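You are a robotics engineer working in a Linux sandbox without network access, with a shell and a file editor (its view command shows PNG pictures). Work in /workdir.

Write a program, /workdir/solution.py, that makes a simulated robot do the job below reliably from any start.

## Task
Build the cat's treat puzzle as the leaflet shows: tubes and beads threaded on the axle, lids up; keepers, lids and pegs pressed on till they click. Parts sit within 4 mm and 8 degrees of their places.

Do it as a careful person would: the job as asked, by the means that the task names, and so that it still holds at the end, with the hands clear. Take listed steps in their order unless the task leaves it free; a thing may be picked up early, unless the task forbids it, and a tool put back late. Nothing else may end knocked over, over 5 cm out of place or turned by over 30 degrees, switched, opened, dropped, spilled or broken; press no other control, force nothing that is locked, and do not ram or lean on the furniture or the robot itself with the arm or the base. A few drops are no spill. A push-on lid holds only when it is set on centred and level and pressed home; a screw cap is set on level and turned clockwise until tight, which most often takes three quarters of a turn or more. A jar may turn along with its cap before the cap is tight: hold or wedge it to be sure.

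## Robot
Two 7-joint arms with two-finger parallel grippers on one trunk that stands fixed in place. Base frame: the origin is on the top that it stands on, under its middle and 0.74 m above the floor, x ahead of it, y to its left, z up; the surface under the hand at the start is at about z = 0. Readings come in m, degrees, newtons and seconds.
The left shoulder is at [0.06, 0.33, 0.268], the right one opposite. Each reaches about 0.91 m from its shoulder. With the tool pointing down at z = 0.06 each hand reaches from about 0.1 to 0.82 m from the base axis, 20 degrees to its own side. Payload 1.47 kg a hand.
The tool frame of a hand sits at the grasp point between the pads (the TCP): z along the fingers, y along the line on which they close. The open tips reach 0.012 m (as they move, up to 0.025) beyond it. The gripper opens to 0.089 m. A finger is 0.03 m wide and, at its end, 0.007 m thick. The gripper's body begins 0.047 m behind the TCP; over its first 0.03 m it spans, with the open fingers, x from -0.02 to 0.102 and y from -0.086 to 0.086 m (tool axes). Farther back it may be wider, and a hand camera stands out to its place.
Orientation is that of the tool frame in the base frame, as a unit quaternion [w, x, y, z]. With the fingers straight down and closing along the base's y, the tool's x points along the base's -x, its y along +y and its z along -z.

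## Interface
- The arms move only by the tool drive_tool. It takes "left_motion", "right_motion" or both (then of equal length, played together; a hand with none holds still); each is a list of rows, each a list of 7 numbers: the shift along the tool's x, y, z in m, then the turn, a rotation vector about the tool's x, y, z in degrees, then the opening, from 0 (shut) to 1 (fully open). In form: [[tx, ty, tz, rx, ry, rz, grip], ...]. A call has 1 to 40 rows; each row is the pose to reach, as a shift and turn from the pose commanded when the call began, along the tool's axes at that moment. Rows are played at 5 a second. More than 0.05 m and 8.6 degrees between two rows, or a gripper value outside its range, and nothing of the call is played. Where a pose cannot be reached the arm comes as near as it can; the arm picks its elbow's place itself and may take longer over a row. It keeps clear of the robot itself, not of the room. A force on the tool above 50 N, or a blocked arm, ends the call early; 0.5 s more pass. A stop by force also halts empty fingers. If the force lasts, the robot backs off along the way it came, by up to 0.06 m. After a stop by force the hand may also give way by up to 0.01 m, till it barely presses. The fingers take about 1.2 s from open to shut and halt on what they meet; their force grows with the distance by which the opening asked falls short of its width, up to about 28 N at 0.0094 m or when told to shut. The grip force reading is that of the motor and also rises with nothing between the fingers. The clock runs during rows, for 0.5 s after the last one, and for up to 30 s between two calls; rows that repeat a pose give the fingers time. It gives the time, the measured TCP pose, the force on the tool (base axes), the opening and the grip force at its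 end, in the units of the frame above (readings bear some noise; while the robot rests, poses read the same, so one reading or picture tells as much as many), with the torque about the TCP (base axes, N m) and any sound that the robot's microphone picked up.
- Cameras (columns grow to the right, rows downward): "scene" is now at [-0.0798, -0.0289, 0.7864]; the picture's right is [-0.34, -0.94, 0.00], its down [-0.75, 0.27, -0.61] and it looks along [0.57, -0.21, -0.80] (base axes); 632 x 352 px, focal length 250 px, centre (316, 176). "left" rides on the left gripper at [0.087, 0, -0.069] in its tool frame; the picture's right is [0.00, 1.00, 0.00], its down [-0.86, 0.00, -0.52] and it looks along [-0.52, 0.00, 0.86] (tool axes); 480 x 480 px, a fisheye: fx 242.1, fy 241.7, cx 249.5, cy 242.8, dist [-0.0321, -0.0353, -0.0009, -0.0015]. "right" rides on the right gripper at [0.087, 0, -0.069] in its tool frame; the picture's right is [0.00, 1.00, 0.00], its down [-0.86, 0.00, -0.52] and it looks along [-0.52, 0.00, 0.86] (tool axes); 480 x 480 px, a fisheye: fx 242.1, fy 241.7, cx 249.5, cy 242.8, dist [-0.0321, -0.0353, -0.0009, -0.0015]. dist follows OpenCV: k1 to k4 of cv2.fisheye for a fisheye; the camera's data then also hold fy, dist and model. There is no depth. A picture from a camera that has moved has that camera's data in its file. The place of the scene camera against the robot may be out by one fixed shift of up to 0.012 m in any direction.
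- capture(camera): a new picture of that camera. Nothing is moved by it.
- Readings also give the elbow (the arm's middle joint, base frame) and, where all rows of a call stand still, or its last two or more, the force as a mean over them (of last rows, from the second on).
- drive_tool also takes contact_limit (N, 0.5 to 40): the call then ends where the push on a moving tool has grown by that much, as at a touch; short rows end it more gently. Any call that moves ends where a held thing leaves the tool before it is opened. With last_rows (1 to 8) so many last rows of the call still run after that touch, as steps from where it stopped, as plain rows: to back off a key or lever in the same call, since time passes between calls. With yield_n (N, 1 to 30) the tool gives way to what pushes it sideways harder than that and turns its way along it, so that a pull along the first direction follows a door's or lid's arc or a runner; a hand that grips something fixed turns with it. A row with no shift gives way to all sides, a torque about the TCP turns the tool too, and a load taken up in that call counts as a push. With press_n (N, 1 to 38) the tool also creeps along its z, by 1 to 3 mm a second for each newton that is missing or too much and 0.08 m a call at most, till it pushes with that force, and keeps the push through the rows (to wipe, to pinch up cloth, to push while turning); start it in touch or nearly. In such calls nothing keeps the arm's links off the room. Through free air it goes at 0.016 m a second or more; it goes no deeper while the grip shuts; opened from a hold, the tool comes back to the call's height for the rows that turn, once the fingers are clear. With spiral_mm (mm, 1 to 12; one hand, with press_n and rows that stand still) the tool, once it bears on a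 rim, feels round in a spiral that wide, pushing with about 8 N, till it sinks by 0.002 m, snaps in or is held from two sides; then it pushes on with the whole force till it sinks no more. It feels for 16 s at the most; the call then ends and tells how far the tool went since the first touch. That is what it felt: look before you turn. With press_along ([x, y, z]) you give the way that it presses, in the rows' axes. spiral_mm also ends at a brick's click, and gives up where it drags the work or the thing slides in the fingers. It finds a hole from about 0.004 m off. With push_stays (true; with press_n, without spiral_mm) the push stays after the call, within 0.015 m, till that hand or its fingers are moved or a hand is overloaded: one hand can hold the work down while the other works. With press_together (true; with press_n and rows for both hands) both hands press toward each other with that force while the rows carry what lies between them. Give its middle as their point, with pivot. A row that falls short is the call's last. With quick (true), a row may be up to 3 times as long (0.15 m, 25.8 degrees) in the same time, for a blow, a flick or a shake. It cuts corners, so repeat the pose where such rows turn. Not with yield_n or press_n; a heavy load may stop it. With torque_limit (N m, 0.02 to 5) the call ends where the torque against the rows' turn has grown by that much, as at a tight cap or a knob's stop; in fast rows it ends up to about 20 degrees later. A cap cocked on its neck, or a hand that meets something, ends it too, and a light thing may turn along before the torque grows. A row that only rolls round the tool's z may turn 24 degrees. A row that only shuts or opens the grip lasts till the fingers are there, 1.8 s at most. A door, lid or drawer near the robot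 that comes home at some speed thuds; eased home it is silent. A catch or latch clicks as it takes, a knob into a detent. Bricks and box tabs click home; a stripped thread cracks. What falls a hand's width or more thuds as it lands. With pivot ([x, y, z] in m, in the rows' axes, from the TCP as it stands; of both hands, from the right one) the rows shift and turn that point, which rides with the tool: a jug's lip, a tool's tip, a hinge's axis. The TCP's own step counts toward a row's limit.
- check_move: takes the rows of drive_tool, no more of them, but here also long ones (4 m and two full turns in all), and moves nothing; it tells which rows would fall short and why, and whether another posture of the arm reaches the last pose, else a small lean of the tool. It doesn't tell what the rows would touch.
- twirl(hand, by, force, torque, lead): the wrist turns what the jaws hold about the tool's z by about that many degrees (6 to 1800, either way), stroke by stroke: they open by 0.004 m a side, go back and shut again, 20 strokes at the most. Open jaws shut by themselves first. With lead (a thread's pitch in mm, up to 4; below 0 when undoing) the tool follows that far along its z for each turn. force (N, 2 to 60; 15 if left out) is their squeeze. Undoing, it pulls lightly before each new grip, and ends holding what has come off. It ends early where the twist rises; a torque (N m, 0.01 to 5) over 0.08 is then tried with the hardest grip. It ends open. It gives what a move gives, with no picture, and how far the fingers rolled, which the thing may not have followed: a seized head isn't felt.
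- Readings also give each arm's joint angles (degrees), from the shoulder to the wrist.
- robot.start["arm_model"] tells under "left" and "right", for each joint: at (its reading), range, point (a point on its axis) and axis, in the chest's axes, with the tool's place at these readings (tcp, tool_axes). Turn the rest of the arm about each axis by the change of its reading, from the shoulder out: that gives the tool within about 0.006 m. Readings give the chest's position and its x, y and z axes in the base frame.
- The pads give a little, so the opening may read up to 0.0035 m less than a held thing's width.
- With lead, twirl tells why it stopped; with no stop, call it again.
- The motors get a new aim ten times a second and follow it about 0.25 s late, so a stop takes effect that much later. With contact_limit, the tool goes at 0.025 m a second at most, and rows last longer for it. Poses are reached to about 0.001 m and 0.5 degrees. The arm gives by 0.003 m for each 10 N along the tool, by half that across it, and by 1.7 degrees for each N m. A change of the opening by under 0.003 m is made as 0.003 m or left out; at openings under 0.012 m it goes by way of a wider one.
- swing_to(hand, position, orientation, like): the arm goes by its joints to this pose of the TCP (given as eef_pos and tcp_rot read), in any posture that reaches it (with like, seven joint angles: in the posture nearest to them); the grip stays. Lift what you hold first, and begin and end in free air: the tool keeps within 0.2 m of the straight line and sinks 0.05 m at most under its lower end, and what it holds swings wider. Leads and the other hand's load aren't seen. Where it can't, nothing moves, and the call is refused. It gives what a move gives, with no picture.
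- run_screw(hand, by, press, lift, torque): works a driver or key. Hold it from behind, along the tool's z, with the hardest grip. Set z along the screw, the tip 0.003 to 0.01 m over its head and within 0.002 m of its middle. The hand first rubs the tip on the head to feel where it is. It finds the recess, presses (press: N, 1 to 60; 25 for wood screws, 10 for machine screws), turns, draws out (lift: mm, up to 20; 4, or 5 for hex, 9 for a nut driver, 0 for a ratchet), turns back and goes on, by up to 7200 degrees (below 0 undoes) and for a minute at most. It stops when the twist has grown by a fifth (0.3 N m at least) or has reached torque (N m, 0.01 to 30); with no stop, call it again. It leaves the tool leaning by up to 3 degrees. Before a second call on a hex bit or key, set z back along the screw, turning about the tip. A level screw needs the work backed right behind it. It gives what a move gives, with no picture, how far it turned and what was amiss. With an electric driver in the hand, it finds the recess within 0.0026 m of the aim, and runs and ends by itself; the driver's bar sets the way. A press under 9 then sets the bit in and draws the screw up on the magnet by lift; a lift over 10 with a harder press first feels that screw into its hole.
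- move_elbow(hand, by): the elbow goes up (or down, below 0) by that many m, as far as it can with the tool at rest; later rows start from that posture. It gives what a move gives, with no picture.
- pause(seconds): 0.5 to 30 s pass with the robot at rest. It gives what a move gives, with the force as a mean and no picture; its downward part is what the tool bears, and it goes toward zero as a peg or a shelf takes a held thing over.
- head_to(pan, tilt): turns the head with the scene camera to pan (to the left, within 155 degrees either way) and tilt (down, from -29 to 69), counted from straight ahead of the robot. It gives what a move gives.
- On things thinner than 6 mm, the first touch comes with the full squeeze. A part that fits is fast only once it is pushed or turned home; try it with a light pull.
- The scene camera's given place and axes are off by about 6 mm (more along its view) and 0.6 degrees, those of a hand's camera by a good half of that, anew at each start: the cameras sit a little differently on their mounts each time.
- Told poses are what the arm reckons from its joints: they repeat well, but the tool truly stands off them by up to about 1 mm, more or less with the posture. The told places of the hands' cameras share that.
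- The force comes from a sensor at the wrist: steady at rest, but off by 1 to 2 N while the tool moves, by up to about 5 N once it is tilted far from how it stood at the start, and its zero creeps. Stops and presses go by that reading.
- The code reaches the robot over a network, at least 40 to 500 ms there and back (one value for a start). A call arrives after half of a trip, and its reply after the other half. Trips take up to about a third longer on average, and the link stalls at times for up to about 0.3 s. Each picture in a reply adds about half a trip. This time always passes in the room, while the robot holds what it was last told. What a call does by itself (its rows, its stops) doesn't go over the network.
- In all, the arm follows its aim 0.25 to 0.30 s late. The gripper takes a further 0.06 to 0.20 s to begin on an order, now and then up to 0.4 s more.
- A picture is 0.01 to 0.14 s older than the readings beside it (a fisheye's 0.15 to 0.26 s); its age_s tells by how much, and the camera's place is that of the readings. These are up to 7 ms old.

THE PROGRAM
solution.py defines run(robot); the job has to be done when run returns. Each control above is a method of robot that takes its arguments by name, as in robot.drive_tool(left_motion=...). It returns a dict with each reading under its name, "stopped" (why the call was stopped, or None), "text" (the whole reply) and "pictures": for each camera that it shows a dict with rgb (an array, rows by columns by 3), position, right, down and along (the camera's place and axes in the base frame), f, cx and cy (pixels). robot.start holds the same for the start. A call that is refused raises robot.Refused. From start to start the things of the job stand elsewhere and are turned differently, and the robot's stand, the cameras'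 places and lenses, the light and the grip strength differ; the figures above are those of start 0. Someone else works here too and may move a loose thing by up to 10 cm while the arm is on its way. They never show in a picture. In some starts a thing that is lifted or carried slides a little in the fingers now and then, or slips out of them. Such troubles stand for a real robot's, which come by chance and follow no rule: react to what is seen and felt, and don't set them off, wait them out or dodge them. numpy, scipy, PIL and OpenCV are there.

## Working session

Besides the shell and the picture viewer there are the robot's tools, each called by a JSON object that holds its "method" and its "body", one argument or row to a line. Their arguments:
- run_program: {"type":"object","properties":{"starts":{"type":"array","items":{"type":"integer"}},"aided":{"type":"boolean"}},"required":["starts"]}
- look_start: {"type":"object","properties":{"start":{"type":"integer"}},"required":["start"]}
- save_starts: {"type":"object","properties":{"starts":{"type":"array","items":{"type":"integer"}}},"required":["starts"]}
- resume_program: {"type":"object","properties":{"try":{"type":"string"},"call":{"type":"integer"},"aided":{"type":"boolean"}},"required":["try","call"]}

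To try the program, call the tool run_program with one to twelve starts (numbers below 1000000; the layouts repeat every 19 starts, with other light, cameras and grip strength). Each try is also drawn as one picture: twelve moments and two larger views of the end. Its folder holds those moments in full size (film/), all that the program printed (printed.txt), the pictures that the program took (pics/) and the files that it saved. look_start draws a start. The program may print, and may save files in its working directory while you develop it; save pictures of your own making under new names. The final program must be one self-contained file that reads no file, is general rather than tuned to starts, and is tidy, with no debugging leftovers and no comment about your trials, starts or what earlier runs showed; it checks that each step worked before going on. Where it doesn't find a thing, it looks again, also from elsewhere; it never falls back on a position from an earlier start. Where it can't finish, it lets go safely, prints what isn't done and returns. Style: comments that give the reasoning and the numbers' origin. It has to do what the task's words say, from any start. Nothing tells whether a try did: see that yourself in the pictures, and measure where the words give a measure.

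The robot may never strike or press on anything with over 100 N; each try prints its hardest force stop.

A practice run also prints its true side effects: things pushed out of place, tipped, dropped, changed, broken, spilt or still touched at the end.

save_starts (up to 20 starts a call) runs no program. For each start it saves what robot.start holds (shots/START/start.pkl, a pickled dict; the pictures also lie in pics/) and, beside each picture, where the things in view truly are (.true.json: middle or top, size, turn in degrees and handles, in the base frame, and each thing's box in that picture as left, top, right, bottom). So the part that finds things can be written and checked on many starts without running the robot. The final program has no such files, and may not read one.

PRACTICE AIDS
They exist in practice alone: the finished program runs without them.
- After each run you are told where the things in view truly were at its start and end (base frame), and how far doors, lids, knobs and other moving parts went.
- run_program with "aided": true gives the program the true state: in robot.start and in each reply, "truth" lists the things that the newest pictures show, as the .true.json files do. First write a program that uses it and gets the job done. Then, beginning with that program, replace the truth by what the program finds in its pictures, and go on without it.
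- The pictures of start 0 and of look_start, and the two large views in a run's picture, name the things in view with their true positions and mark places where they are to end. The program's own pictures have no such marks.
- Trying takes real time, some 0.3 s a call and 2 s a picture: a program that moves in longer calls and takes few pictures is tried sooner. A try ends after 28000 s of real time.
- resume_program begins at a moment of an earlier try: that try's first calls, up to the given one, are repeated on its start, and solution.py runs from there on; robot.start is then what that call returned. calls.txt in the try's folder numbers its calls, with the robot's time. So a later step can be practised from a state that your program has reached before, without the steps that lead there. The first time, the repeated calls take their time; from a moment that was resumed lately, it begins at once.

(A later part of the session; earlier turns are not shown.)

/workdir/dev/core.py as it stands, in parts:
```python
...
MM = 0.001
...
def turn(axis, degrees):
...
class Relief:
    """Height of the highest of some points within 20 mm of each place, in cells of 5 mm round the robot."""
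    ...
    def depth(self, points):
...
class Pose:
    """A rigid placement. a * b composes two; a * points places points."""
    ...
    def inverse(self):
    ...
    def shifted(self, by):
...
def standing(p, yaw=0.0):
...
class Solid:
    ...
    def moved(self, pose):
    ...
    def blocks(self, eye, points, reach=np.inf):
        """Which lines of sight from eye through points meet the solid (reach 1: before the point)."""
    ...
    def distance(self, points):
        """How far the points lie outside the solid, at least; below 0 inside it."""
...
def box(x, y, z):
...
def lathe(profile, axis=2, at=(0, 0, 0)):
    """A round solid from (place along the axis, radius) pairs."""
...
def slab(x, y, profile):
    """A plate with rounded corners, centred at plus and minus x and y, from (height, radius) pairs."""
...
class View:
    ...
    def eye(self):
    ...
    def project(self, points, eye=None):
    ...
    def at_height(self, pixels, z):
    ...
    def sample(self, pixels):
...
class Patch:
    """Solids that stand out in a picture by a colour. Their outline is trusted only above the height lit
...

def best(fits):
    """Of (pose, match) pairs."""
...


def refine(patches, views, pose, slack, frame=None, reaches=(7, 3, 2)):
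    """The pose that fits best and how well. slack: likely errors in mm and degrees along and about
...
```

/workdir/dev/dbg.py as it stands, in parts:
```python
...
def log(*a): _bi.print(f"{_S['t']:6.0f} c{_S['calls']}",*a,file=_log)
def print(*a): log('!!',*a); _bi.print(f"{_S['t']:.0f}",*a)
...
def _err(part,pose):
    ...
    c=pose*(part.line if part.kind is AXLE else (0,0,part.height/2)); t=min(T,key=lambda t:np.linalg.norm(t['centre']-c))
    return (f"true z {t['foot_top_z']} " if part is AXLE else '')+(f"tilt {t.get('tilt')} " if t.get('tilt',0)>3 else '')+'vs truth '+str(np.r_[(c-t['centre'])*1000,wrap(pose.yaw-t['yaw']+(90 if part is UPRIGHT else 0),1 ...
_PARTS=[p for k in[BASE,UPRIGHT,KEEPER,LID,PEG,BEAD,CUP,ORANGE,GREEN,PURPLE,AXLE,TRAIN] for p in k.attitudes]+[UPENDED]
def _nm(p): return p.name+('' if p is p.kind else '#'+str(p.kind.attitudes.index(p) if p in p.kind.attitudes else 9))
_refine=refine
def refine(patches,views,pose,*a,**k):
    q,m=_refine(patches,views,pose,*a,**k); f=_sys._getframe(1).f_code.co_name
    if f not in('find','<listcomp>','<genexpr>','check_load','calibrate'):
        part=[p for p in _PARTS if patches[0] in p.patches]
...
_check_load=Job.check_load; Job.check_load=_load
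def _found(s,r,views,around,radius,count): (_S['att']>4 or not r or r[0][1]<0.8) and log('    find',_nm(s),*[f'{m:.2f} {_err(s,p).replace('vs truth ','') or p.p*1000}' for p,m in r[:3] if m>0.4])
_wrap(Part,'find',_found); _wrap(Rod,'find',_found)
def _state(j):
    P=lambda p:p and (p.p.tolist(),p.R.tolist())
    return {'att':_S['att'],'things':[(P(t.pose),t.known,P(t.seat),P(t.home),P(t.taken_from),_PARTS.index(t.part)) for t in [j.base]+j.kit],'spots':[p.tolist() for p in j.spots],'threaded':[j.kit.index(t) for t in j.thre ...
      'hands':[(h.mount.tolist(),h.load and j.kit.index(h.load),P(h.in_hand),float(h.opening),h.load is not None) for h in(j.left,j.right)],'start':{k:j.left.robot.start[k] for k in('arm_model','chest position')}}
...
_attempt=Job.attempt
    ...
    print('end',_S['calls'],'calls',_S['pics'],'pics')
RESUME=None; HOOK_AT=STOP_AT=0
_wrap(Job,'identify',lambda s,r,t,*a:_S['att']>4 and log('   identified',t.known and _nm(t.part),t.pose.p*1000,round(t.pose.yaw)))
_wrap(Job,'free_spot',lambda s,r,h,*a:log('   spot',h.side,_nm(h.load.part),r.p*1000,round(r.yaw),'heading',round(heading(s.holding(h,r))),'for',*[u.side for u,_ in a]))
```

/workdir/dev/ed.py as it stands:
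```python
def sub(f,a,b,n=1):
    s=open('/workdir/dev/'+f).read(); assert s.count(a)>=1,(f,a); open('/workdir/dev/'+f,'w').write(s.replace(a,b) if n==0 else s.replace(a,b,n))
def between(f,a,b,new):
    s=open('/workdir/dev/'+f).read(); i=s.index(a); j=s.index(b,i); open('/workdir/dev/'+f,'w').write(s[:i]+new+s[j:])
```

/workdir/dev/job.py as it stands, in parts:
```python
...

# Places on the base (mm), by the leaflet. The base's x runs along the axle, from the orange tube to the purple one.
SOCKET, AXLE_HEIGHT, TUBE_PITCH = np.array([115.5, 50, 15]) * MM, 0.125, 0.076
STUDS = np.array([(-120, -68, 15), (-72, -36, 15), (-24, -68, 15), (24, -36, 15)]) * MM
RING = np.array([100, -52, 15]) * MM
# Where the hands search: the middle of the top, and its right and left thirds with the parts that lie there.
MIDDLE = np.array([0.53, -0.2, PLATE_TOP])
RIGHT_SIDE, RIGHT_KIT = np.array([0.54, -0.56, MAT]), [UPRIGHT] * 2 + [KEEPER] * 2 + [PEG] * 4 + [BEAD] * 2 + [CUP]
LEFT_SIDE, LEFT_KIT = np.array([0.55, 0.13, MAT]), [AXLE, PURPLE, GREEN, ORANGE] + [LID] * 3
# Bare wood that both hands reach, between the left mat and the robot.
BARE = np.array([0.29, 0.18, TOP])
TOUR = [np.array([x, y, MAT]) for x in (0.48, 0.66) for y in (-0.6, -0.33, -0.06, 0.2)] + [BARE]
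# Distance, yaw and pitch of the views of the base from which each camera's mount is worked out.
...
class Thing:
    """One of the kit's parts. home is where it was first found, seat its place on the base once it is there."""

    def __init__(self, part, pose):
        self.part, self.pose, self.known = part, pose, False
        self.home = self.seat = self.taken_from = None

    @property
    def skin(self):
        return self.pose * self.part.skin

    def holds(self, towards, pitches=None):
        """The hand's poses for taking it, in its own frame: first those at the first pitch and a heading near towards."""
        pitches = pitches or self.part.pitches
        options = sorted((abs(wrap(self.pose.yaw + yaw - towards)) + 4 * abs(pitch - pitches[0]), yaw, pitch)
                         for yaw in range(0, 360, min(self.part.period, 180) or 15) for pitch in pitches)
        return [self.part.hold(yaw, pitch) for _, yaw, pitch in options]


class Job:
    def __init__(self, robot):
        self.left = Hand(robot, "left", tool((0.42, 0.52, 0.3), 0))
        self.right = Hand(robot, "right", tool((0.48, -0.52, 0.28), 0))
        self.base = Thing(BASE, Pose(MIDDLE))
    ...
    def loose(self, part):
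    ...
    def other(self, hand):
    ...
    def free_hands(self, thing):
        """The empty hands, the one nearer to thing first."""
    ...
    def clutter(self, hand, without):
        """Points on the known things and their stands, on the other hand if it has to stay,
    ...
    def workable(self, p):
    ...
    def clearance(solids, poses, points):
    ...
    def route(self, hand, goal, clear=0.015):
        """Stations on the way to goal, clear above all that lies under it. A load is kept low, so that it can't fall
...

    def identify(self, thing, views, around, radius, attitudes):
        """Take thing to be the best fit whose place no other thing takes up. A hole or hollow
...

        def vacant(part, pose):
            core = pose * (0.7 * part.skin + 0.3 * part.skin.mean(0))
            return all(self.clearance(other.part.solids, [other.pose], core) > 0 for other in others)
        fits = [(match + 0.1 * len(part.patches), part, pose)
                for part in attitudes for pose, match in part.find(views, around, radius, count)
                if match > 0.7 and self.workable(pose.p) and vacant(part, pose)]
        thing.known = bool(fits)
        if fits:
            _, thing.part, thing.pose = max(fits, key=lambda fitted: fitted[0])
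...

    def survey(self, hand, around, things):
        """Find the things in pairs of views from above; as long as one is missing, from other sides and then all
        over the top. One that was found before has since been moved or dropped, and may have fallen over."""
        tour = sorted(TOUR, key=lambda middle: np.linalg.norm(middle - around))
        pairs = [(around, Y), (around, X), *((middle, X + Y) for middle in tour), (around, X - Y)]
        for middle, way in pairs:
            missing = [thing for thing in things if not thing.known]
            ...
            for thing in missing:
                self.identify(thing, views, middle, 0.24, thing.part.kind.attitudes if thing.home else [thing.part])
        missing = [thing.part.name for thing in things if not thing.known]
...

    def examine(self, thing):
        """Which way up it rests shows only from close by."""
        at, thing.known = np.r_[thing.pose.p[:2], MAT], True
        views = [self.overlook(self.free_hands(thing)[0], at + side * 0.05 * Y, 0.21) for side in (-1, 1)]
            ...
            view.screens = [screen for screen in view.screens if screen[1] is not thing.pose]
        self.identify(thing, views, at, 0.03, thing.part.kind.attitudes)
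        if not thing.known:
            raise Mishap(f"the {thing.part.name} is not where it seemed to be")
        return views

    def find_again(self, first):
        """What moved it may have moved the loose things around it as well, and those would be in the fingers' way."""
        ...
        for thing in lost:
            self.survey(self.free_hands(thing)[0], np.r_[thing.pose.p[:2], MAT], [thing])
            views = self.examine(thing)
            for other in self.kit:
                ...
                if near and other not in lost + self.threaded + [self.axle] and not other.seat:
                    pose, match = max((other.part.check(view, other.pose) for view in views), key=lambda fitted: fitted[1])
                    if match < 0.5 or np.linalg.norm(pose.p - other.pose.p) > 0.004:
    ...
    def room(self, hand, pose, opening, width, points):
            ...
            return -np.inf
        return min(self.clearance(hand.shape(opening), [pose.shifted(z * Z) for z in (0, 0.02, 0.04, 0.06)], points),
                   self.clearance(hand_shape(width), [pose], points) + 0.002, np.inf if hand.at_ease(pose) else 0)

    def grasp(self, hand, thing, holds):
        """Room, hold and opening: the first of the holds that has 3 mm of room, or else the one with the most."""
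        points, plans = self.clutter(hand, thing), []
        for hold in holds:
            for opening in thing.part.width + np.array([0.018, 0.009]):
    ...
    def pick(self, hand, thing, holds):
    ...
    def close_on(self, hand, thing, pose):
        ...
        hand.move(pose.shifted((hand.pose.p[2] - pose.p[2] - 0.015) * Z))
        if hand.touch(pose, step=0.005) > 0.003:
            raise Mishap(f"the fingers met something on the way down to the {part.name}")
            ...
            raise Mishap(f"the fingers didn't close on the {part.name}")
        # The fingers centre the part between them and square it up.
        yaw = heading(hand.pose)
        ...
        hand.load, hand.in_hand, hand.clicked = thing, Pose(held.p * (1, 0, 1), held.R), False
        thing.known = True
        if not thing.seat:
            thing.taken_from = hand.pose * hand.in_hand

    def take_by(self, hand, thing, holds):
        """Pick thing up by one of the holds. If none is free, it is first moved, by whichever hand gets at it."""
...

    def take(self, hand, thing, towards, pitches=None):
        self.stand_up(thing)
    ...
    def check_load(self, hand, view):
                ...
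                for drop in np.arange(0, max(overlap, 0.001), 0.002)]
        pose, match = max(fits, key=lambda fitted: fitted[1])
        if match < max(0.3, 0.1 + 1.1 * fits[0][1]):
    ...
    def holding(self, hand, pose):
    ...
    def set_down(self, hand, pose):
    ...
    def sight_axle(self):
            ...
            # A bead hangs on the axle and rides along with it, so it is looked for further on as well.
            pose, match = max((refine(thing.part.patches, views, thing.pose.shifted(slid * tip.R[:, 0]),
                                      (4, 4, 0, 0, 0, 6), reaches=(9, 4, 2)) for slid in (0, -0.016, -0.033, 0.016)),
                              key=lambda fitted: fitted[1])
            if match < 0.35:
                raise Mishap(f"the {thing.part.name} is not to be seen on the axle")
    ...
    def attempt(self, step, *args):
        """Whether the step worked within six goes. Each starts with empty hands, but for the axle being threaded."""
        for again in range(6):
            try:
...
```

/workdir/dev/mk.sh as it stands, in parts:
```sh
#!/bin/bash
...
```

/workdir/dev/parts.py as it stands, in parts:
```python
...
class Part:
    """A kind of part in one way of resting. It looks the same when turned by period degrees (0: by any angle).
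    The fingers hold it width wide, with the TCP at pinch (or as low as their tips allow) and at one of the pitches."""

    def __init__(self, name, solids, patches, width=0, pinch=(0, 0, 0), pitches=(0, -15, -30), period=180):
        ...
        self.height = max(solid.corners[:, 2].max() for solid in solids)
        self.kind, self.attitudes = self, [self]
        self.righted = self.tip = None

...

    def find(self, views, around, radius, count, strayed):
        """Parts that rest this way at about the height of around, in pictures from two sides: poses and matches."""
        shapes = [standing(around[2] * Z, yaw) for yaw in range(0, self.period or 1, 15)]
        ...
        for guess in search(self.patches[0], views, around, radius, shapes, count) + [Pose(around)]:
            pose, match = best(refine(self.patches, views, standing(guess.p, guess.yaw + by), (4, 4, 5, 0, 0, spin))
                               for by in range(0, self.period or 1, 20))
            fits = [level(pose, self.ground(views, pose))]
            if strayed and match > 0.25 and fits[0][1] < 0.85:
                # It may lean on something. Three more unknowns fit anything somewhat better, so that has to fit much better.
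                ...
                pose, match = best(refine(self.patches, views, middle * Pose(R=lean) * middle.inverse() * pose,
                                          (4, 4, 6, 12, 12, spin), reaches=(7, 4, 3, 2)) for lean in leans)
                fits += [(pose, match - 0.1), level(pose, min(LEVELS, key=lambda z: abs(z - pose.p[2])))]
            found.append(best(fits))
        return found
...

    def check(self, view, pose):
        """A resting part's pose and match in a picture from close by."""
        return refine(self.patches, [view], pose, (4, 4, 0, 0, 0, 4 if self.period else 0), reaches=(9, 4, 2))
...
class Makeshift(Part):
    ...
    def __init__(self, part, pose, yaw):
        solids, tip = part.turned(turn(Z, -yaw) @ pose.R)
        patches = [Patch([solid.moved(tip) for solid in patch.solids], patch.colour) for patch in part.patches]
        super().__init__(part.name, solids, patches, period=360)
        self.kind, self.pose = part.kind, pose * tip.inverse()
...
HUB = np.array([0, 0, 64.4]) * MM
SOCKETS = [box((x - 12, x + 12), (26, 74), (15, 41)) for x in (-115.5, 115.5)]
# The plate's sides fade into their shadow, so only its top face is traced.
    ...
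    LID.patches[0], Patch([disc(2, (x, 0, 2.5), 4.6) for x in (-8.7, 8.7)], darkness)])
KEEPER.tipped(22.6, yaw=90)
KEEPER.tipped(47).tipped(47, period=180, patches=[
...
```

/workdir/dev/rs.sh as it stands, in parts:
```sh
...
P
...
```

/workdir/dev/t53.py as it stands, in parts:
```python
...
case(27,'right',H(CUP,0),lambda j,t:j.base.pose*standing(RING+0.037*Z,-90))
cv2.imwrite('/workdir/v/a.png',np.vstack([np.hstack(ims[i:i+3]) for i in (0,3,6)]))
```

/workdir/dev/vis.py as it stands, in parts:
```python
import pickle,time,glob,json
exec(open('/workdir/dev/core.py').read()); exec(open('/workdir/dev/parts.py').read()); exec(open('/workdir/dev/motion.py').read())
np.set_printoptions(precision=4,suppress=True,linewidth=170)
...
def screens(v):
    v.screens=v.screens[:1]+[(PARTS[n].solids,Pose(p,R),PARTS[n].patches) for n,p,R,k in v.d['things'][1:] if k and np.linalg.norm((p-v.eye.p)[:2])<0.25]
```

```bash
cd /workdir/dev; cat > e2.py <<'E'
from ed import *
sub('core.py','def best(fits)','def likeliest(fits)')
sub('parts.py','= best(refine','= likeliest(refine',0); sub('parts.py','found.append(best(fits))','found.append(likeliest(fits))')
sub('parts.py','''            pose, match = likeliest(refine(self.patches, views, standing(guess.p, guess.yaw + by), (4, 4, 5, 0, 0, spin))
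                               for by''','''            pose, match = likeliest(refine(self.patches, views, standing(guess.p, guess.yaw + by), (4, 4, 5, 0, 0, spin))
                                    for by''')
sub('parts.py','''                                          (4, 4, 6, 12, 12, spin)''','''                                               (4, 4, 6, 12, 12, spin)''')
between('parts.py','''SOCKETS = [box''','''POST = ''','''# Places on the base (mm), by the leaflet. The base's x runs along the axle, from the orange tube to the purple one.
SOCKET, AXLE_HEIGHT, TUBE_PITCH = np.array([115.5, 50, 15]) * MM, 0.125, 0.076
STUDS = np.array([(-120, -68, 15), (-72, -36, 15), (-24, -68, 15), (24, -36, 15)]) * MM
RING = np.array([100, -52, 15]) * MM
SOCKETS = [box((x - 12, x + 12), (26, 74), (15, 41)) for x in (-115.5, 115.5)]
KNOBS = [lathe([(0, 4), (9, 4)], at=stud / MM) for stud in STUDS]
KNOBS += [box((23, 27), (-3, 3), (0, 7)).moved(standing(RING, yaw)) for yaw in range(0, 360, 15)]
# The plate's sides fade into their shadow, so only its top face is traced.
BASE = Part("base", [slab(120, 70, [(0, 30), (15, 30)])] + SOCKETS + KNOBS,
            [Patch([slab(120, 70, [(13.6, 30), (15, 28.6)])], tealness, covers=SOCKETS)])
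''')
between('job.py','# Places on the base (mm)','# Where the hands search','')
sub('parts.py','''    def check(self, view, pose):
        """A resting''','''    def ledges(self, views, pose):
        """Points on the mats within 7 cm of it: what no view shows as wood, where it isn't in the way itself."""
        line = np.arange(-0.07, 0.071, 0.004)
        places = np.stack(np.broadcast_arrays(pose.p[0] + line[:, None], pose.p[1] + line, MAT), -1)
        back, wood, seen = pose.inverse(), False, False
        for view in views:
            hidden = [solid.blocks(back * view.eye.p, back * places.reshape(-1, 3)) for solid in self.solids]
            free = cv2.dilate(np.any(hidden, 0).reshape(places.shape[:2]).astype(np.uint8), np.ones((3, 3))) == 0
            wood, seen = wood | free & (WOOD(view.sample(view.project(places))) > 0.3), seen | free
        return list(places[cv2.morphologyEx((seen & ~wood).astype(np.uint8), cv2.MORPH_OPEN, np.ones((3, 3))) > 0])

    def check(self, view, pose):
        """A resting''')
# job
between('job.py','''    """One of the kit's parts.''','''    def holds(self''','''    """One of the kit's parts. home is where it was first found, seat its place on the base once it is there.
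    snags are points beside it that the fingers have to keep clear of, as seen or felt."""

    def __init__(self, part, pose):
        self.part, self.pose, self.known, self.snags = part, pose, False, []
        self.home = self.seat = self.taken_from = None

    @property
    def skin(self):
        return self.pose * self.part.skin

    @property
    def spot(self):
        """The place under its middle, no lower than a mat."""
        skin = self.skin
        return np.r_[(skin.min(0) + skin.max(0))[:2] / 2, max(skin[:, 2].min(), MAT)]

    @property
    def askew(self):
        return self.pose.tilt > 3 or min(abs(self.pose.p[2] - z) for z in LEVELS) > 0.003

''')
between('job.py','''        def vacant(part''','''        thing.known = bool(fits)''','''        def vacant(part, pose):
            core = pose * (0.7 * part.skin + 0.3 * part.skin.mean(0))
            inside = [solid.distance(other.pose.inverse() * core) < 0 for other in others for solid in other.part.solids]
            return not others or np.any(inside, 0).mean() < 0.2
        fits = [(match + 0.1 * len(part.patches), part, pose)
                for part in attitudes for pose, match in part.find(views, around, radius, count, bool(thing.home))
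                if match > 0.7 and self.workable(pose.p) and vacant(part, pose)]
''')
between('job.py','''        tour = sorted(TOUR''','''        for middle, way in pairs''','''        perch = Relief(self.clutter(hand, None), MAT).depth(around * (1, 1, 0))
        around = np.r_[around[:2], MAT]
        tour = sorted(TOUR, key=lambda middle: np.linalg.norm(middle - around))
        pairs = [(around, Y), (around, X), *((middle, X + Y) for middle in tour), (around, X - Y)]
        if perch > 0.05:
            pairs.insert(1, (np.r_[around[:2], perch], Y))
''')
sub('job.py','''        over the top. One that was found before has since been moved or dropped, and may have fallen over."""''','''        over the top. One that was found before has since been moved or dropped: it may have fallen over,
        or lie on what was under it."""''')
sub('job.py','''        at, thing.known = np.r_[thing.pose.p[:2], MAT], True''','''        at, thing.known = thing.spot, True''')
sub('job.py','''            raise Mishap(f"the {thing.part.name} is not where it seemed to be")
        return views''','''            raise Mishap(f"the {thing.part.name} is not where it seemed to be")
        thing.snags += thing.part.ledges(views, thing.pose)
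        return views''')
sub('job.py','self.survey(self.free_hands(thing)[0], np.r_[thing.pose.p[:2], MAT], [thing])','self.survey(self.free_hands(thing)[0], thing.spot, [thing])')
sub('job.py','''pose, match = max((other.part.check(view, other.pose) for view in views), key=lambda fitted: fitted[1])''','''pose, match = likeliest(other.part.check(view, other.pose) for view in views)''')
sub('job.py','''pose, match = max(fits, key=lambda fitted: fitted[1])''','''pose, match = likeliest(fits)''')
between('job.py','''            pose, match = max((refine(thing.part.patches, views, thing.pose.shifted(slid''','''            if match < 0.35''','''            pose, match = likeliest(refine(thing.part.patches, views, thing.pose.shifted(slid * tip.R[:, 0]),
                                           (4, 4, 0, 0, 0, 6), reaches=(9, 4, 2)) for slid in (0, -0.016, -0.033, 0.016))
''')
sub('job.py','for z in (0, 0.02, 0.04, 0.06)], points),','for z in np.arange(0, 0.11, 0.02)], points),')
between('job.py','''    def grasp(self''','''        for hold in holds:''','''    def surroundings(self, hand, thing):
        """The clutter round thing, without the plate or mat that it lies on."""
        points = np.vstack([self.clutter(hand, thing), *thing.snags])
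        return points[points[:, 2] > min(thing.skin[:, 2].min(), PLATE_TOP) + 0.002]

    def grasp(self, hand, thing, holds):
        """Room, hold and opening: the first of the holds that has 3 mm of room, or else the one with the most."""
        points, plans = self.surroundings(hand, thing), []
''')
between('job.py','''        if hand.touch(pose, step=0.005) > 0.003:''','''        # The fingers centre''','''        met = hand.touch(pose, step=0.005) > 0.003
        if not met:
            hand.grip(0)
            if isinstance(part, Makeshift) and hand.width > 0.006:
                part.width = hand.width
        if met or abs(hand.width - part.width) > 0.004:
            hand.grip(opening)
            thing.snags += list(hand.pose * fingertips(opening + 0.007))
            raise Mishap(f"the fingers met something beside the {part.name}, or didn't close on it")
''')
sub('job.py','''        thing.known = True
        if not thing.seat:''','''        thing.known, thing.snags = True, []
        if not thing.seat:''')
between('job.py','''    def take_by(self''','''    def take(self''','''    def clear_out(self, thing):
        """Move a thing that lies askew or hemmed in to a free level place, by the best hold that has room."""
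        around = {hand: self.surroundings(hand, thing) for hand in self.free_hands(thing)}
        parts = [Makeshift(thing.part, thing.pose, yaw) for yaw in range(0, 180, 15)]
        options = [(cost, part, hold) for part in parts if part.width < 0.065 for cost, hold in part.rated_holds()]
        plan = 0, None
        for _, part, hold in sorted(options, key=lambda option: option[0]):
            for hand, points in around.items():
                pose, opening = part.pose * hold, part.width + 0.009
                if plan[0] <= 0.003 and self.clearance(hand_shape(opening), [pose], points) > plan[0]:
                    room = self.room(hand, pose, opening, part.width, points)
                    plan = max(plan, (room, hand, part, hold), key=lambda plan: plan[0])
        if not plan[1]:
            return False
        _, hand, thing.part, hold = plan
        thing.pose = thing.part.pose
        self.pick(hand, thing, [hold])
        thing.taken_from = self.free_spot(hand)
        self.set_down(hand, thing.taken_from)
        self.examine(thing)
        return True

    def take_by(self, hand, thing, holds):
        """Pick thing up by one of the holds. If none is free, it is first moved, by whichever hand gets at it."""
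        if self.grasp(hand, thing, holds)[0] < 0.003:
            for carrier in self.free_hands(thing):
                plain = thing.holds(0, (0, -15, -30, -40))
                if self.grasp(carrier, thing, plain)[0] > 0.003:
                    self.pick(carrier, thing, plain)
                    self.set_down(carrier, self.free_spot(carrier, (hand, holds[0])))
                    break
            else:
                if self.clear_out(thing):
                    raise Mishap(f"the {thing.part.name} had to be moved first")
        self.pick(hand, thing, holds)

    def stand_up(self, thing):
        """Find thing if it is lost, and if it has fallen over, bring it back on its foot by quarter turns.
        Lying, its ends may look alike, so the look afterwards may well find it on its head."""
        self.find_again(thing)
        for _ in range(7):
            if thing.askew and self.clear_out(thing):
                continue
            part, hand = thing.part, self.free_hands(thing)[0]
            if not part.righted:
                return
            self.take_by(hand, thing, part.turning_holds())
            thing.part, hand.in_hand = part.righted, hand.in_hand * part.tip
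            thing.taken_from = self.free_spot(hand)
            self.set_down(hand, thing.taken_from)
            if not thing.part.righted:
                self.examine(thing)
        raise Mishap(f"the {thing.part.name} doesn't stay on its foot")

''')
sub('job.py','within six goes','within ten goes'); sub('job.py','for again in range(6)','for again in range(10)')
# dbg
sub('dbg.py',"def _found(s,r,views,around,radius,count): (_S['att']>4 or not r or r[0][1]<0.8) and log('    find',_nm(s),*[f'{m:.2f} {_err(s,p).replace('vs truth ','') or p.p*1000}' for p,m in r[:3] if m>0.4])",
"def _found(s,r,views,around,radius,count,strayed):\n    r=sorted(r,key=lambda f:-f[1]); (_S['att']>4 or not r or r[0][1]<0.8) and log('    find',_nm(s),*[f'{m:.2f} t{p.tilt:.0f} z{p.p[2]*1000:.0f} {_err(s,p).replace('vs truth ','') or p.p*1000}' for p,m in r[:3] if m>0.4])")
sub('dbg.py',"def _nm(p): return p.name+('' if p is p.kind else '#'+str(p.kind.attitudes.index(p) if p in p.kind.attitudes else 9))","def _nm(p): return p.name+('' if p is p.kind else '#'+str(p.kind.attitudes.index(p) if p in p.kind.attitudes else 9 if p is UPENDED else 'M'))")
sub('dbg.py',"_PARTS.index(t.part))","_PARTS.index(t.part if t.part in _PARTS else t.part.kind))")
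sub('dbg.py',"t.pose.p*1000,round(t.pose.yaw)))","t.pose.p*1000,round(t.pose.yaw),'tilt',round(t.pose.tilt)))")
sub('dbg.py',"if f not in('find','<listcomp>','<genexpr>','check_load','calibrate'):","if f not in('find','level','<listcomp>','<genexpr>','check_load','calibrate'):")
sub('vis.py',"for n,p,R,k in v.d['things'][1:] if k and np","for n,p,R,k in v.d['things'][1:] if k and n in PARTS and np")
E
python e2.py; ./mk.sh
cat > t70.py <<'E'
exec(open('vis.py').read())
import sys,time
# offline: identify a lost thing in a pair of views.  run:n1:n2:kind:radius
ims=[]
for a in sys.argv[1:]:
    run,n1,n2,name,rad=a.split(':'); V={v.n:v for v in views(run)}; vs=[V[int(n1)],V[int(n2)]]
    kind=[p for k,p in PARTS.items() if k.startswith(name)][0]
    T=[t for t in vs[0].truth if t['name']==KEY[kind.name]]; mid=(vs[0].at_height(vs[0].centre,MAT)+vs[1].at_height(vs[1].centre,MAT))/2
    t=min(T,key=lambda t:np.linalg.norm(t['centre']-mid)); print(a,vs[0].label,t['centre'],t.get('tilt'),t['foot_top_z'])
    for v in vs:
        screens(v); v.screens=[v.screens[0]]+[s for s in v.screens[1:] if np.linalg.norm(s[1].p-t['centre'])>0.025]
    t0=time.time(); R=[]
    for part in kind.attitudes:
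        r=part.find(vs,np.r_[np.array(t['centre'][:2])+0.005,MAT],float(rad),3,True); p,m=likeliest(r); R.append((m+0.1*len(part.patches),part,p))
        print('  ',kind.attitudes.index(part),f'{m:.2f} tilt {p.tilt:.0f} z {p.p[2]*1000:.1f}',(p*(0,0,part.height/2)-t['centre'])*1000)
    print('  time',time.time()-t0); _,part,p=max(R,key=lambda r:r[0])
    L=part.ledges(vs,p)
    for v in vs:
        ims.append(overlay(v,[(q,p) for q in part.patches],size=380,margin=25))
    im=vs[0].rgb.astype(np.uint8)[:,:,::-1].copy()
    for u in vs[0].project(np.array(L).reshape(-1,3)): cv2.circle(im,tuple(u.round().astype(int)),1,(0,0,255),-1)
    ims.append(im[50:430,50:430])
tile(ims,3,'/workdir/v/a.png')
E
python t70.py 025_start19:81:82:peg:0.03 025_start16:79:80:lid:0.03 025_start20:77:78:lid:0.03; grep -A28 'slipped' ../runs/025_start20/log.txt | grep pic
```

```text
1902 ../solution.py
025_start19:81:82:peg:0.03 overlook<examine<find_again<stand_up<take<fit_peg [0.462, -0.377, 0.009] 96 [-0.005, 0.023]
   0 0.67 tilt 92 z 10.4 [2.3983 0.4519 0.6276]
   1 0.86 tilt 0 z 0.0 [1.6759 0.6942 1.45  ]
  time 1.4268591403961182
025_start16:79:80:lid:0.03 overlook<examine<find_again<stand_up<take<fit_lid [0.569, -0.05, 0.007] 0 [0.0, 0.013]
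   0 1.00 tilt 0 z 0.0 [-0.338   0.1163 -0.5   ]
   1 0.89 tilt 71 z 4.2 [-0.5264 -0.0934  4.5732]
   2 0.83 tilt 0 z 0.0 [-0.5375  0.1732 -0.5   ]
  time 4.955230474472046
025_start20:77:78:lid:0.03 overlook<survey<find_again<stand_up<take<fit_lid [0.525, -0.078, 0.017] 29 [0.0, 0.034]
   0 0.74 tilt 0 z 8.0 [ 1.0014  0.5291 -2.5   ]
   1 0.83 tilt 71 z 11.5 [0.6514 0.3262 1.9643]
   2 0.67 tilt 0 z 8.0 [ 1.1636  0.1543 -2.5   ]
  time 5.161157131195068
  1282 c536   pic 75 r overlook<survey<find_again<stand_up<take<fit_lid
  1286 c539   pic 76 r overlook<survey<find_again<stand_up<take<fit_lid
  1298 c542   pic 77 r overlook<survey<find_again<stand_up<take<fit_lid
  1302 c545   pic 78 r overlook<survey<find_again<stand_up<take<fit_lid
  1316 c549   pic 79 r overlook<examine<find_again<stand_up<take<fit_lid
  1322 c553   pic 80 r overlook<examine<find_again<stand_up<take<fit_lid
  1332 c557   pic 81 r overlook<survey<find_again<stand_up<take<fit_lid
  1337 c560   pic 82 r overlook<survey<find_again<stand_up<take<fit_lid
  1350 c564   pic 83 r overlook<survey<find_again<stand_up<take<fit_lid
```

View /workdir/v/a.png

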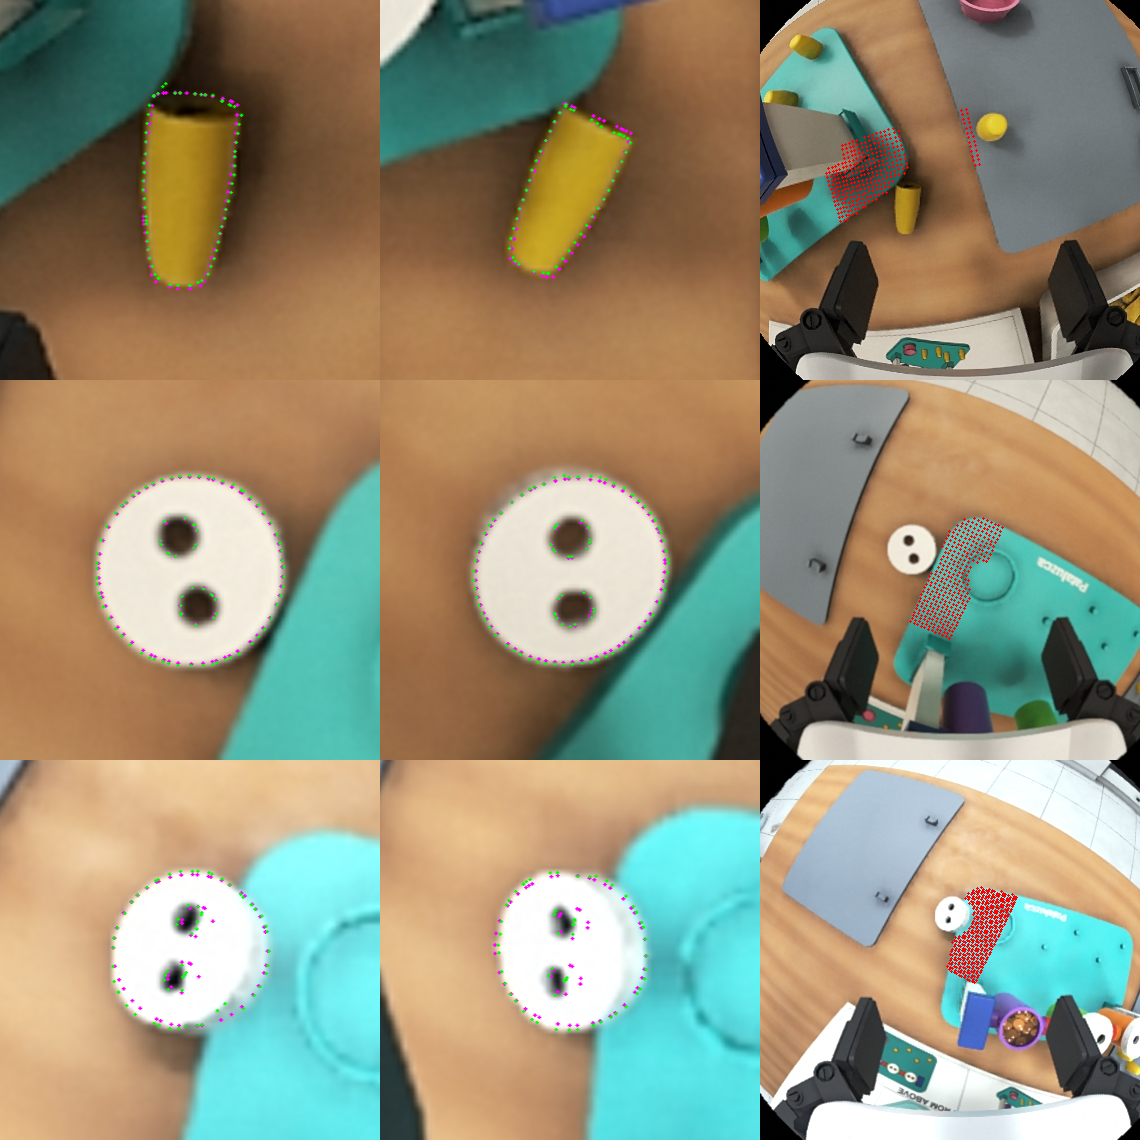

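```bash
cd /workdir/dev; cat > e3.py <<'E'
from ed import *
sub('parts.py','''        self.kind, self.attitudes = self, [self]
''','''        self.kind, self.attitudes, self.aslant = self, [self], patches
''')
sub('parts.py','''    The fingers hold it width wide, with the TCP at pinch (or as low as their tips allow) and at one of the pitches."""''',
'''    The fingers hold it width wide, with the TCP at pinch (or as low as their tips allow) and at one of the pitches.
    It is seen by its patches, or by those in aslant when it leans."""''')
between('parts.py','''            if strayed and match''','''            found.append(lik''','''            if leaning and match > 0.25 and fits[0][1] < 0.85:
                middle = Pose(pose * self.patches[0].middle)
                leans = [np.eye(3)] + [turn(turn(Z, way) @ X, 25) for way in range(0, 360, 60)]
                pose, match = likeliest(refine(self.aslant, views, middle * Pose(R=lean) * middle.inverse() * pose,
                                               (4, 4, 6, 12, 12, spin), reaches=(7, 4, 3, 2)) for lean in leans)
                pose = pose.shifted(max(TOP - (pose * self.skin)[:, 2].min(), 0) * Z)
                # Three more unknowns fit anything somewhat better, so that has to be by a good margin.
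                fits += [(pose, match - 0.1), level(pose, min(LEVELS, key=lambda z: abs(z - pose.p[2])))]
''')
sub('parts.py','count, strayed)','count, leaning)',0)
sub('parts.py','''"""Parts that rest this way at about the height of around, in pictures from two sides: poses and matches."""''','''"""Parts that rest this way at about the height of around, level or perhaps leaning on something,
        in pictures from two sides: their poses and matches."""''')
sub('parts.py','for patch in part.patches]\n        super','for patch in part.aslant]\n        super')
sub('parts.py','''KEEPER.tipped(22.6, yaw=90)''','''for _lid in LID.attitudes:
    _lid.aslant = [Patch(_lid.solids, whiteness)] + _lid.patches[1:]
KEEPER.tipped(22.6, yaw=90)''')
sub('job.py','def identify(self, thing, views, around, radius, attitudes):','def identify(self, thing, views, around, radius, leaning):')
sub('job.py','''                for part in attitudes for pose, match in part.find(views, around, radius, count, bool(thing.home))''',
'''                for part in (thing.part.kind.attitudes if thing.home else [thing.part])
                for pose, match in part.find(views, around, radius, count, leaning)''')
sub('job.py','self.identify(thing, views, middle, 0.24, thing.part.kind.attitudes if thing.home else [thing.part])','self.identify(thing, views, middle, 0.24, leaning=bool(thing.home))')
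sub('job.py','self.identify(thing, views, at, 0.03, thing.part.kind.attitudes)','self.identify(thing, views, at, 0.03, leaning)')
sub('job.py','def examine(self, thing):','def examine(self, thing, leaning=False):')
sub('job.py','views = self.examine(thing)','views = self.examine(thing, leaning=True)')
E
python e3.py; ./mk.sh; python t70.py 025_start20:77:78:lid:0.03 025_start20:79:80:lid:0.03 024_start19:25:26:upright:0.1
```

```text
1908 ../solution.py
025_start20:77:78:lid:0.03 overlook<survey<find_again<stand_up<take<fit_lid [0.525, -0.078, 0.017] 29 [0.0, 0.034]
   0 0.82 tilt 26 z 12.7 [0.6435 0.6622 1.5892]
   1 0.83 tilt 71 z 11.5 [0.6514 0.3262 1.9643]
   2 0.73 tilt 25 z 13.4 [0.7243 0.6284 2.2813]
  time 5.871277809143066
025_start20:79:80:lid:0.03 overlook<examine<find_again<stand_up<take<fit_lid [0.525, -0.078, 0.017] 29 [0.0, 0.034]
   0 0.90 tilt 28 z 12.7 [0.718  0.4426 1.4516]
   1 0.90 tilt 63 z 7.9 [0.5758 0.501  1.2038]
   2 0.69 tilt 28 z 12.8 [0.592  0.4831 1.5245]
  time 6.035861492156982
024_start19:25:26:upright:0.1 overlook<survey<find_again<stand_up<fit_upright [0.531, -0.617, 0.031] 90 [0.023, 0.039]
   0 0.83 tilt 87 z 31.2 [0.8015 1.0976 3.673 ]
   1 0.83 tilt 56 z 19.5 [ 0.0227  1.1087 -0.2777]
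   2 0.91 tilt 0 z 15.0 [-73.6244  31.1752  -8.    ]
  time 6.076858997344971
```

View /workdir/v/a.png

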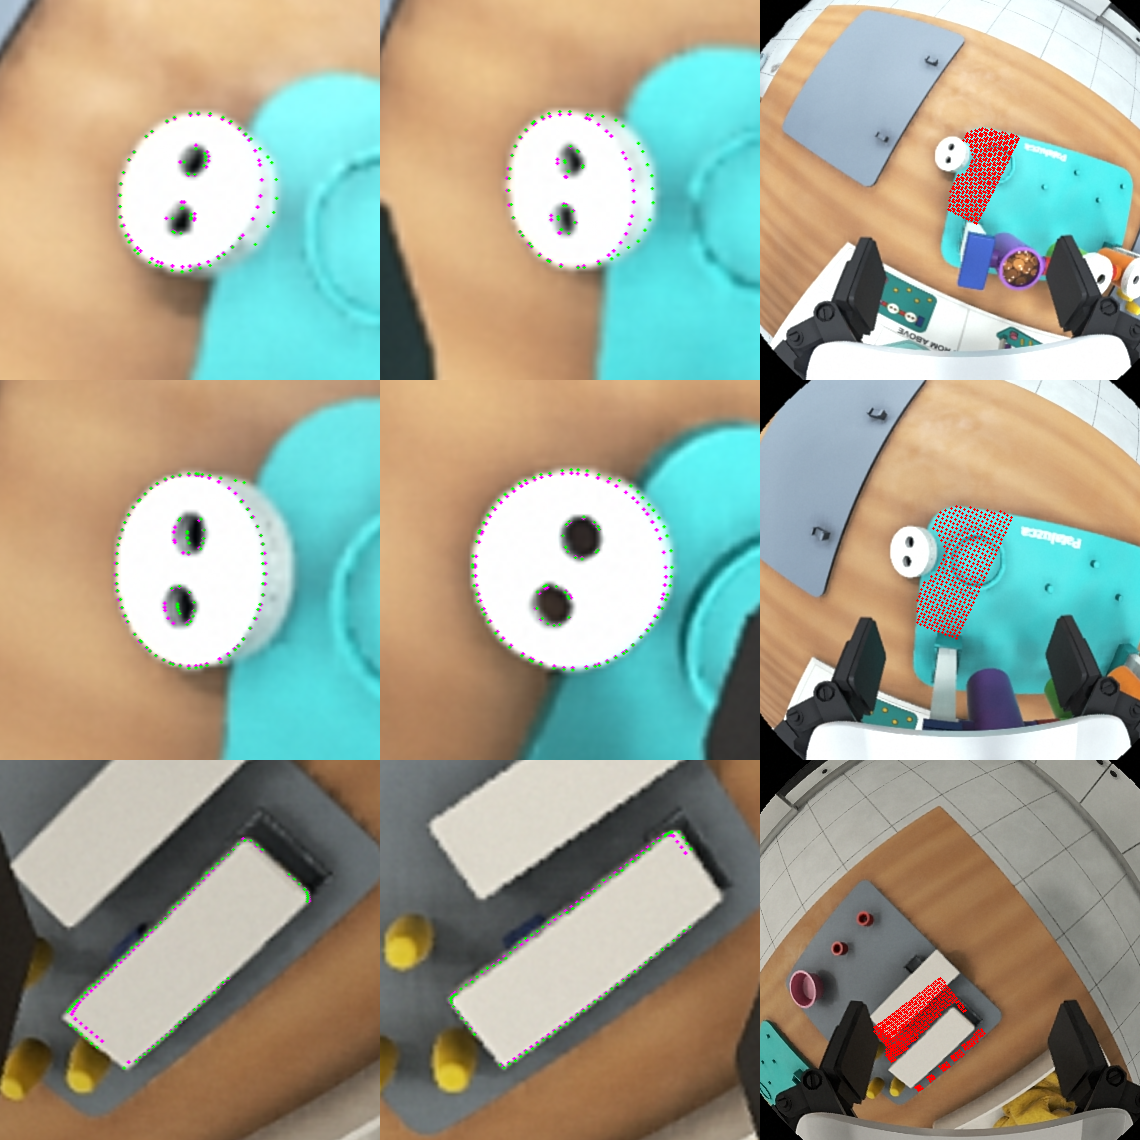

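```bash
cd /workdir/dev; cat > e4.py <<'E'
from ed import *
sub('job.py','''        plan = 0, None
''','''        # The hand's shape is drawn up to 2 mm too large, so even that much overlap is worth a careful try.
        plan = -0.002, None
''')
sub('job.py','''        if not plan[1]:
            return False
''','''        if not plan[1]:
            thing.known, thing.snags = False, []
            raise Mishap(f"the fingers don't get at the {thing.part.name}")
''')
sub('job.py','''        self.examine(thing)
        return True
''','''        self.examine(thing)
''')
sub('job.py','''        if self.grasp(hand, thing, holds)[0] < 0.003:
            for carrier''','''        room = self.grasp(hand, thing, holds)[0]
        if room < 0.003:
            for carrier''')
sub('job.py','''                if self.clear_out(thing):
                    raise Mishap(f"the {thing.part.name} had''','''                if room < 0:
                    self.clear_out(thing)
                    raise Mishap(f"the {thing.part.name} had''')
sub('job.py','''        for _ in range(7):
            if thing.askew and self.clear_out(thing):
                continue
''','''        if thing.askew:
            self.clear_out(thing)
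        for _ in range(6):
''')
sub('dbg.py',"RESUME=None;","""_pick=Job.pick
def _lpick(j,hand,thing,holds):
    room,hold,op=j.grasp(hand,thing,holds); q=thing.pose*hold
    log('   pick',hand.side,_nm(thing.part),f'w {thing.part.width*1000:.0f} room {room*1000:.1f} heading {heading(q):.0f} lean {180-q.tilt:.0f} tips z {(q*fingertips(thing.part.width))[:,2].min()*1000:.1f} snags {len(thing.snags)}',(q.p-thing.pose.p)*1000)
    return _pick(j,hand,thing,holds)
Job.pick=_lpick
RESUME=None;""")
E
python e4.py
cat > drop.py <<'E'

def _trial_goal(j,kind,rng):
    b=j.base.pose
    if kind is LID: return (j.train.seat.shifted((j.tube_places[list(TUBES)[rng.integers(3)]],0,0.0814)),90,(0,))
    if kind is KEEPER: return (standing(SOCKET*(rng.choice([-1,1]),1,0)+0.1363*Z),90,None)
    if kind is PEG: return (standing(STUDS[rng.integers(4)],-90),0,None)
    if kind is CUP: return (standing(RING,-90),0,None)
    if kind is UPRIGHT: return (standing(SOCKET*(rng.choice([-1,1]),1,1),-90),0,None)
    if kind is BEAD: return (b.inverse()*j.bench*Pose((-0.05,0,0.03)),j.bench.yaw-180,None)
    return (b.inverse()*j.bench*Pose((-0.05,0,0)),j.bench.yaw,(0,-15,-30,-40))
def _drop(j,hand,thing,seat,rng):
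    goal=j.holding(hand,j.base.pose*seat).shifted((0.056 if thing.part is UPRIGHT else 0.037)*Z)
    way=j.route(hand,goal)+[goal]; k=rng.integers(2,len(way)); u=rng.random()
    last=Pose(way[k-1].p*(1-u)+way[k].p*u,way[k].R)
    hand.follow(way[:k]+[last],step=0.012)
    log('DROP',_nm(thing.part),thing.pose.p*1000,'base frame',(j.base.pose.inverse()*thing.pose.p)*1000)
    w=thing.part.width; hand.load=None; thing.known=False; hand.grip(w+0.004); hand.grip(0)
def hook(j):
    global print
    rng=np.random.default_rng(SEED+int(j.base.pose.p[0]*1e4)); say=print; print=lambda *a:log('!!',*a); res=[]; dead=[]
    for k,kind in enumerate(KINDS):
        L=[t for t in j.loose(kind) if t not in dead]
        if not L: continue
        thing=L[rng.integers(len(L))]; seat,towards,pitches=_trial_goal(j,kind,rng); hand=j.left if kind in TUBES else j.right
        def take(): j.take(hand,thing,towards,pitches)
        def drop(): take(); _drop(j,hand,thing,seat,rng)
        def recover(): take(); j.set_down(hand,j.free_spot(hand) if rng.random()<0.3 or kind is UPRIGHT else standing(thing.home.p,thing.home.yaw if kind.period else hand.load.pose.yaw)); thing.known=kind is not BEAD
        log('TRIAL',k,kind.name); ok=_attempt(j,drop); c=_S['calls']; ok=ok and _attempt(j,recover)
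        log('RESULT',k,kind.name,ok,_S['calls']-c); res.append(f"{kind.name}:{_S['calls']-c if ok else 'FAIL'}")
        if not ok:
            dead.append(thing); _attempt(j,j.retire)
    say(*res); print=say
E
echo "SEED=1; HOOK_AT=STOP_AT=18; KINDS=[LID,PEG,KEEPER,LID,PEG,CUP,LID,KEEPER,PEG,LID,PEG,KEEPER]" > opt.py; ./rs.sh 025_start16 18 "$(cat drop.py opt.py)"
```

```text
1951 ../solution.py
../runs/025_start16/ck18_c389.pkl
```

{"method": "resume_program", "body": {
  "try": "025_start16",
  "call": 389,
  "aided": true
}}

```text
start 16: the program ran to its end; ended at 3537 s after 1131 calls; force stops 0; side effects: none; picture: runs/026_start16/film.png
truly, at the start (base frame, m): cat puzzle base middle [0.522, -0.225, 0.021], turned 89.0 degrees; upright middle [0.445, -0.635, 0.072], turned 90.0 degrees; upright middle [0.525, -0.635, 0.072], turned -90.0 degrees; axle middle [0.583, 0.045, 0.023], turned 2.0 degrees; orange treat tube middle [0.58, 0.125, 0.052], turned 92.0 degrees; green treat tube middle [0.48, 0.121, 0.052], turned 92.0 degrees; purple treat tube middle [0.68, 0.128, 0.052], turned 92.0 degrees; spacer bead middle [0.635, -0.645, 0.018], turned 90.0 degrees; spacer bead middle [0.635, -0.585, 0.018], turned 90.0 degrees; paw cup middle [0.635, -0.495, 0.025], turned 90.0 degrees; axle keeper middle [0.445, -0.565, 0.016], turned 90.0 degrees; axle keeper middle [0.525, -0.565, 0.016], turned 90.0 degrees; tube lid middle [0.677, 0.218, 0.015], turned 92.0 degrees; tube lid middle [0.577, 0.215, 0.015], turned 92.0 degrees; tube lid middle [0.477, 0.211, 0.015], turned 92.0 degrees; maze peg middle [0.435, -0.51, 0.03], turned 90.0 degrees
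truly, at the end (base frame, m): 
3533 lid:28 peg:24 keeper:FAIL lid:92 peg:44 cup:26 lid:172 keeper:FAIL peg:44 lid:179 peg:25
3537 Not done: first keeper, second keeper, lid on the orange tube, lid on the green tube, lid on the purple tube, peg 1, peg 2, peg 3, peg 4, cup
3537 end 1131 calls 528 pics
```

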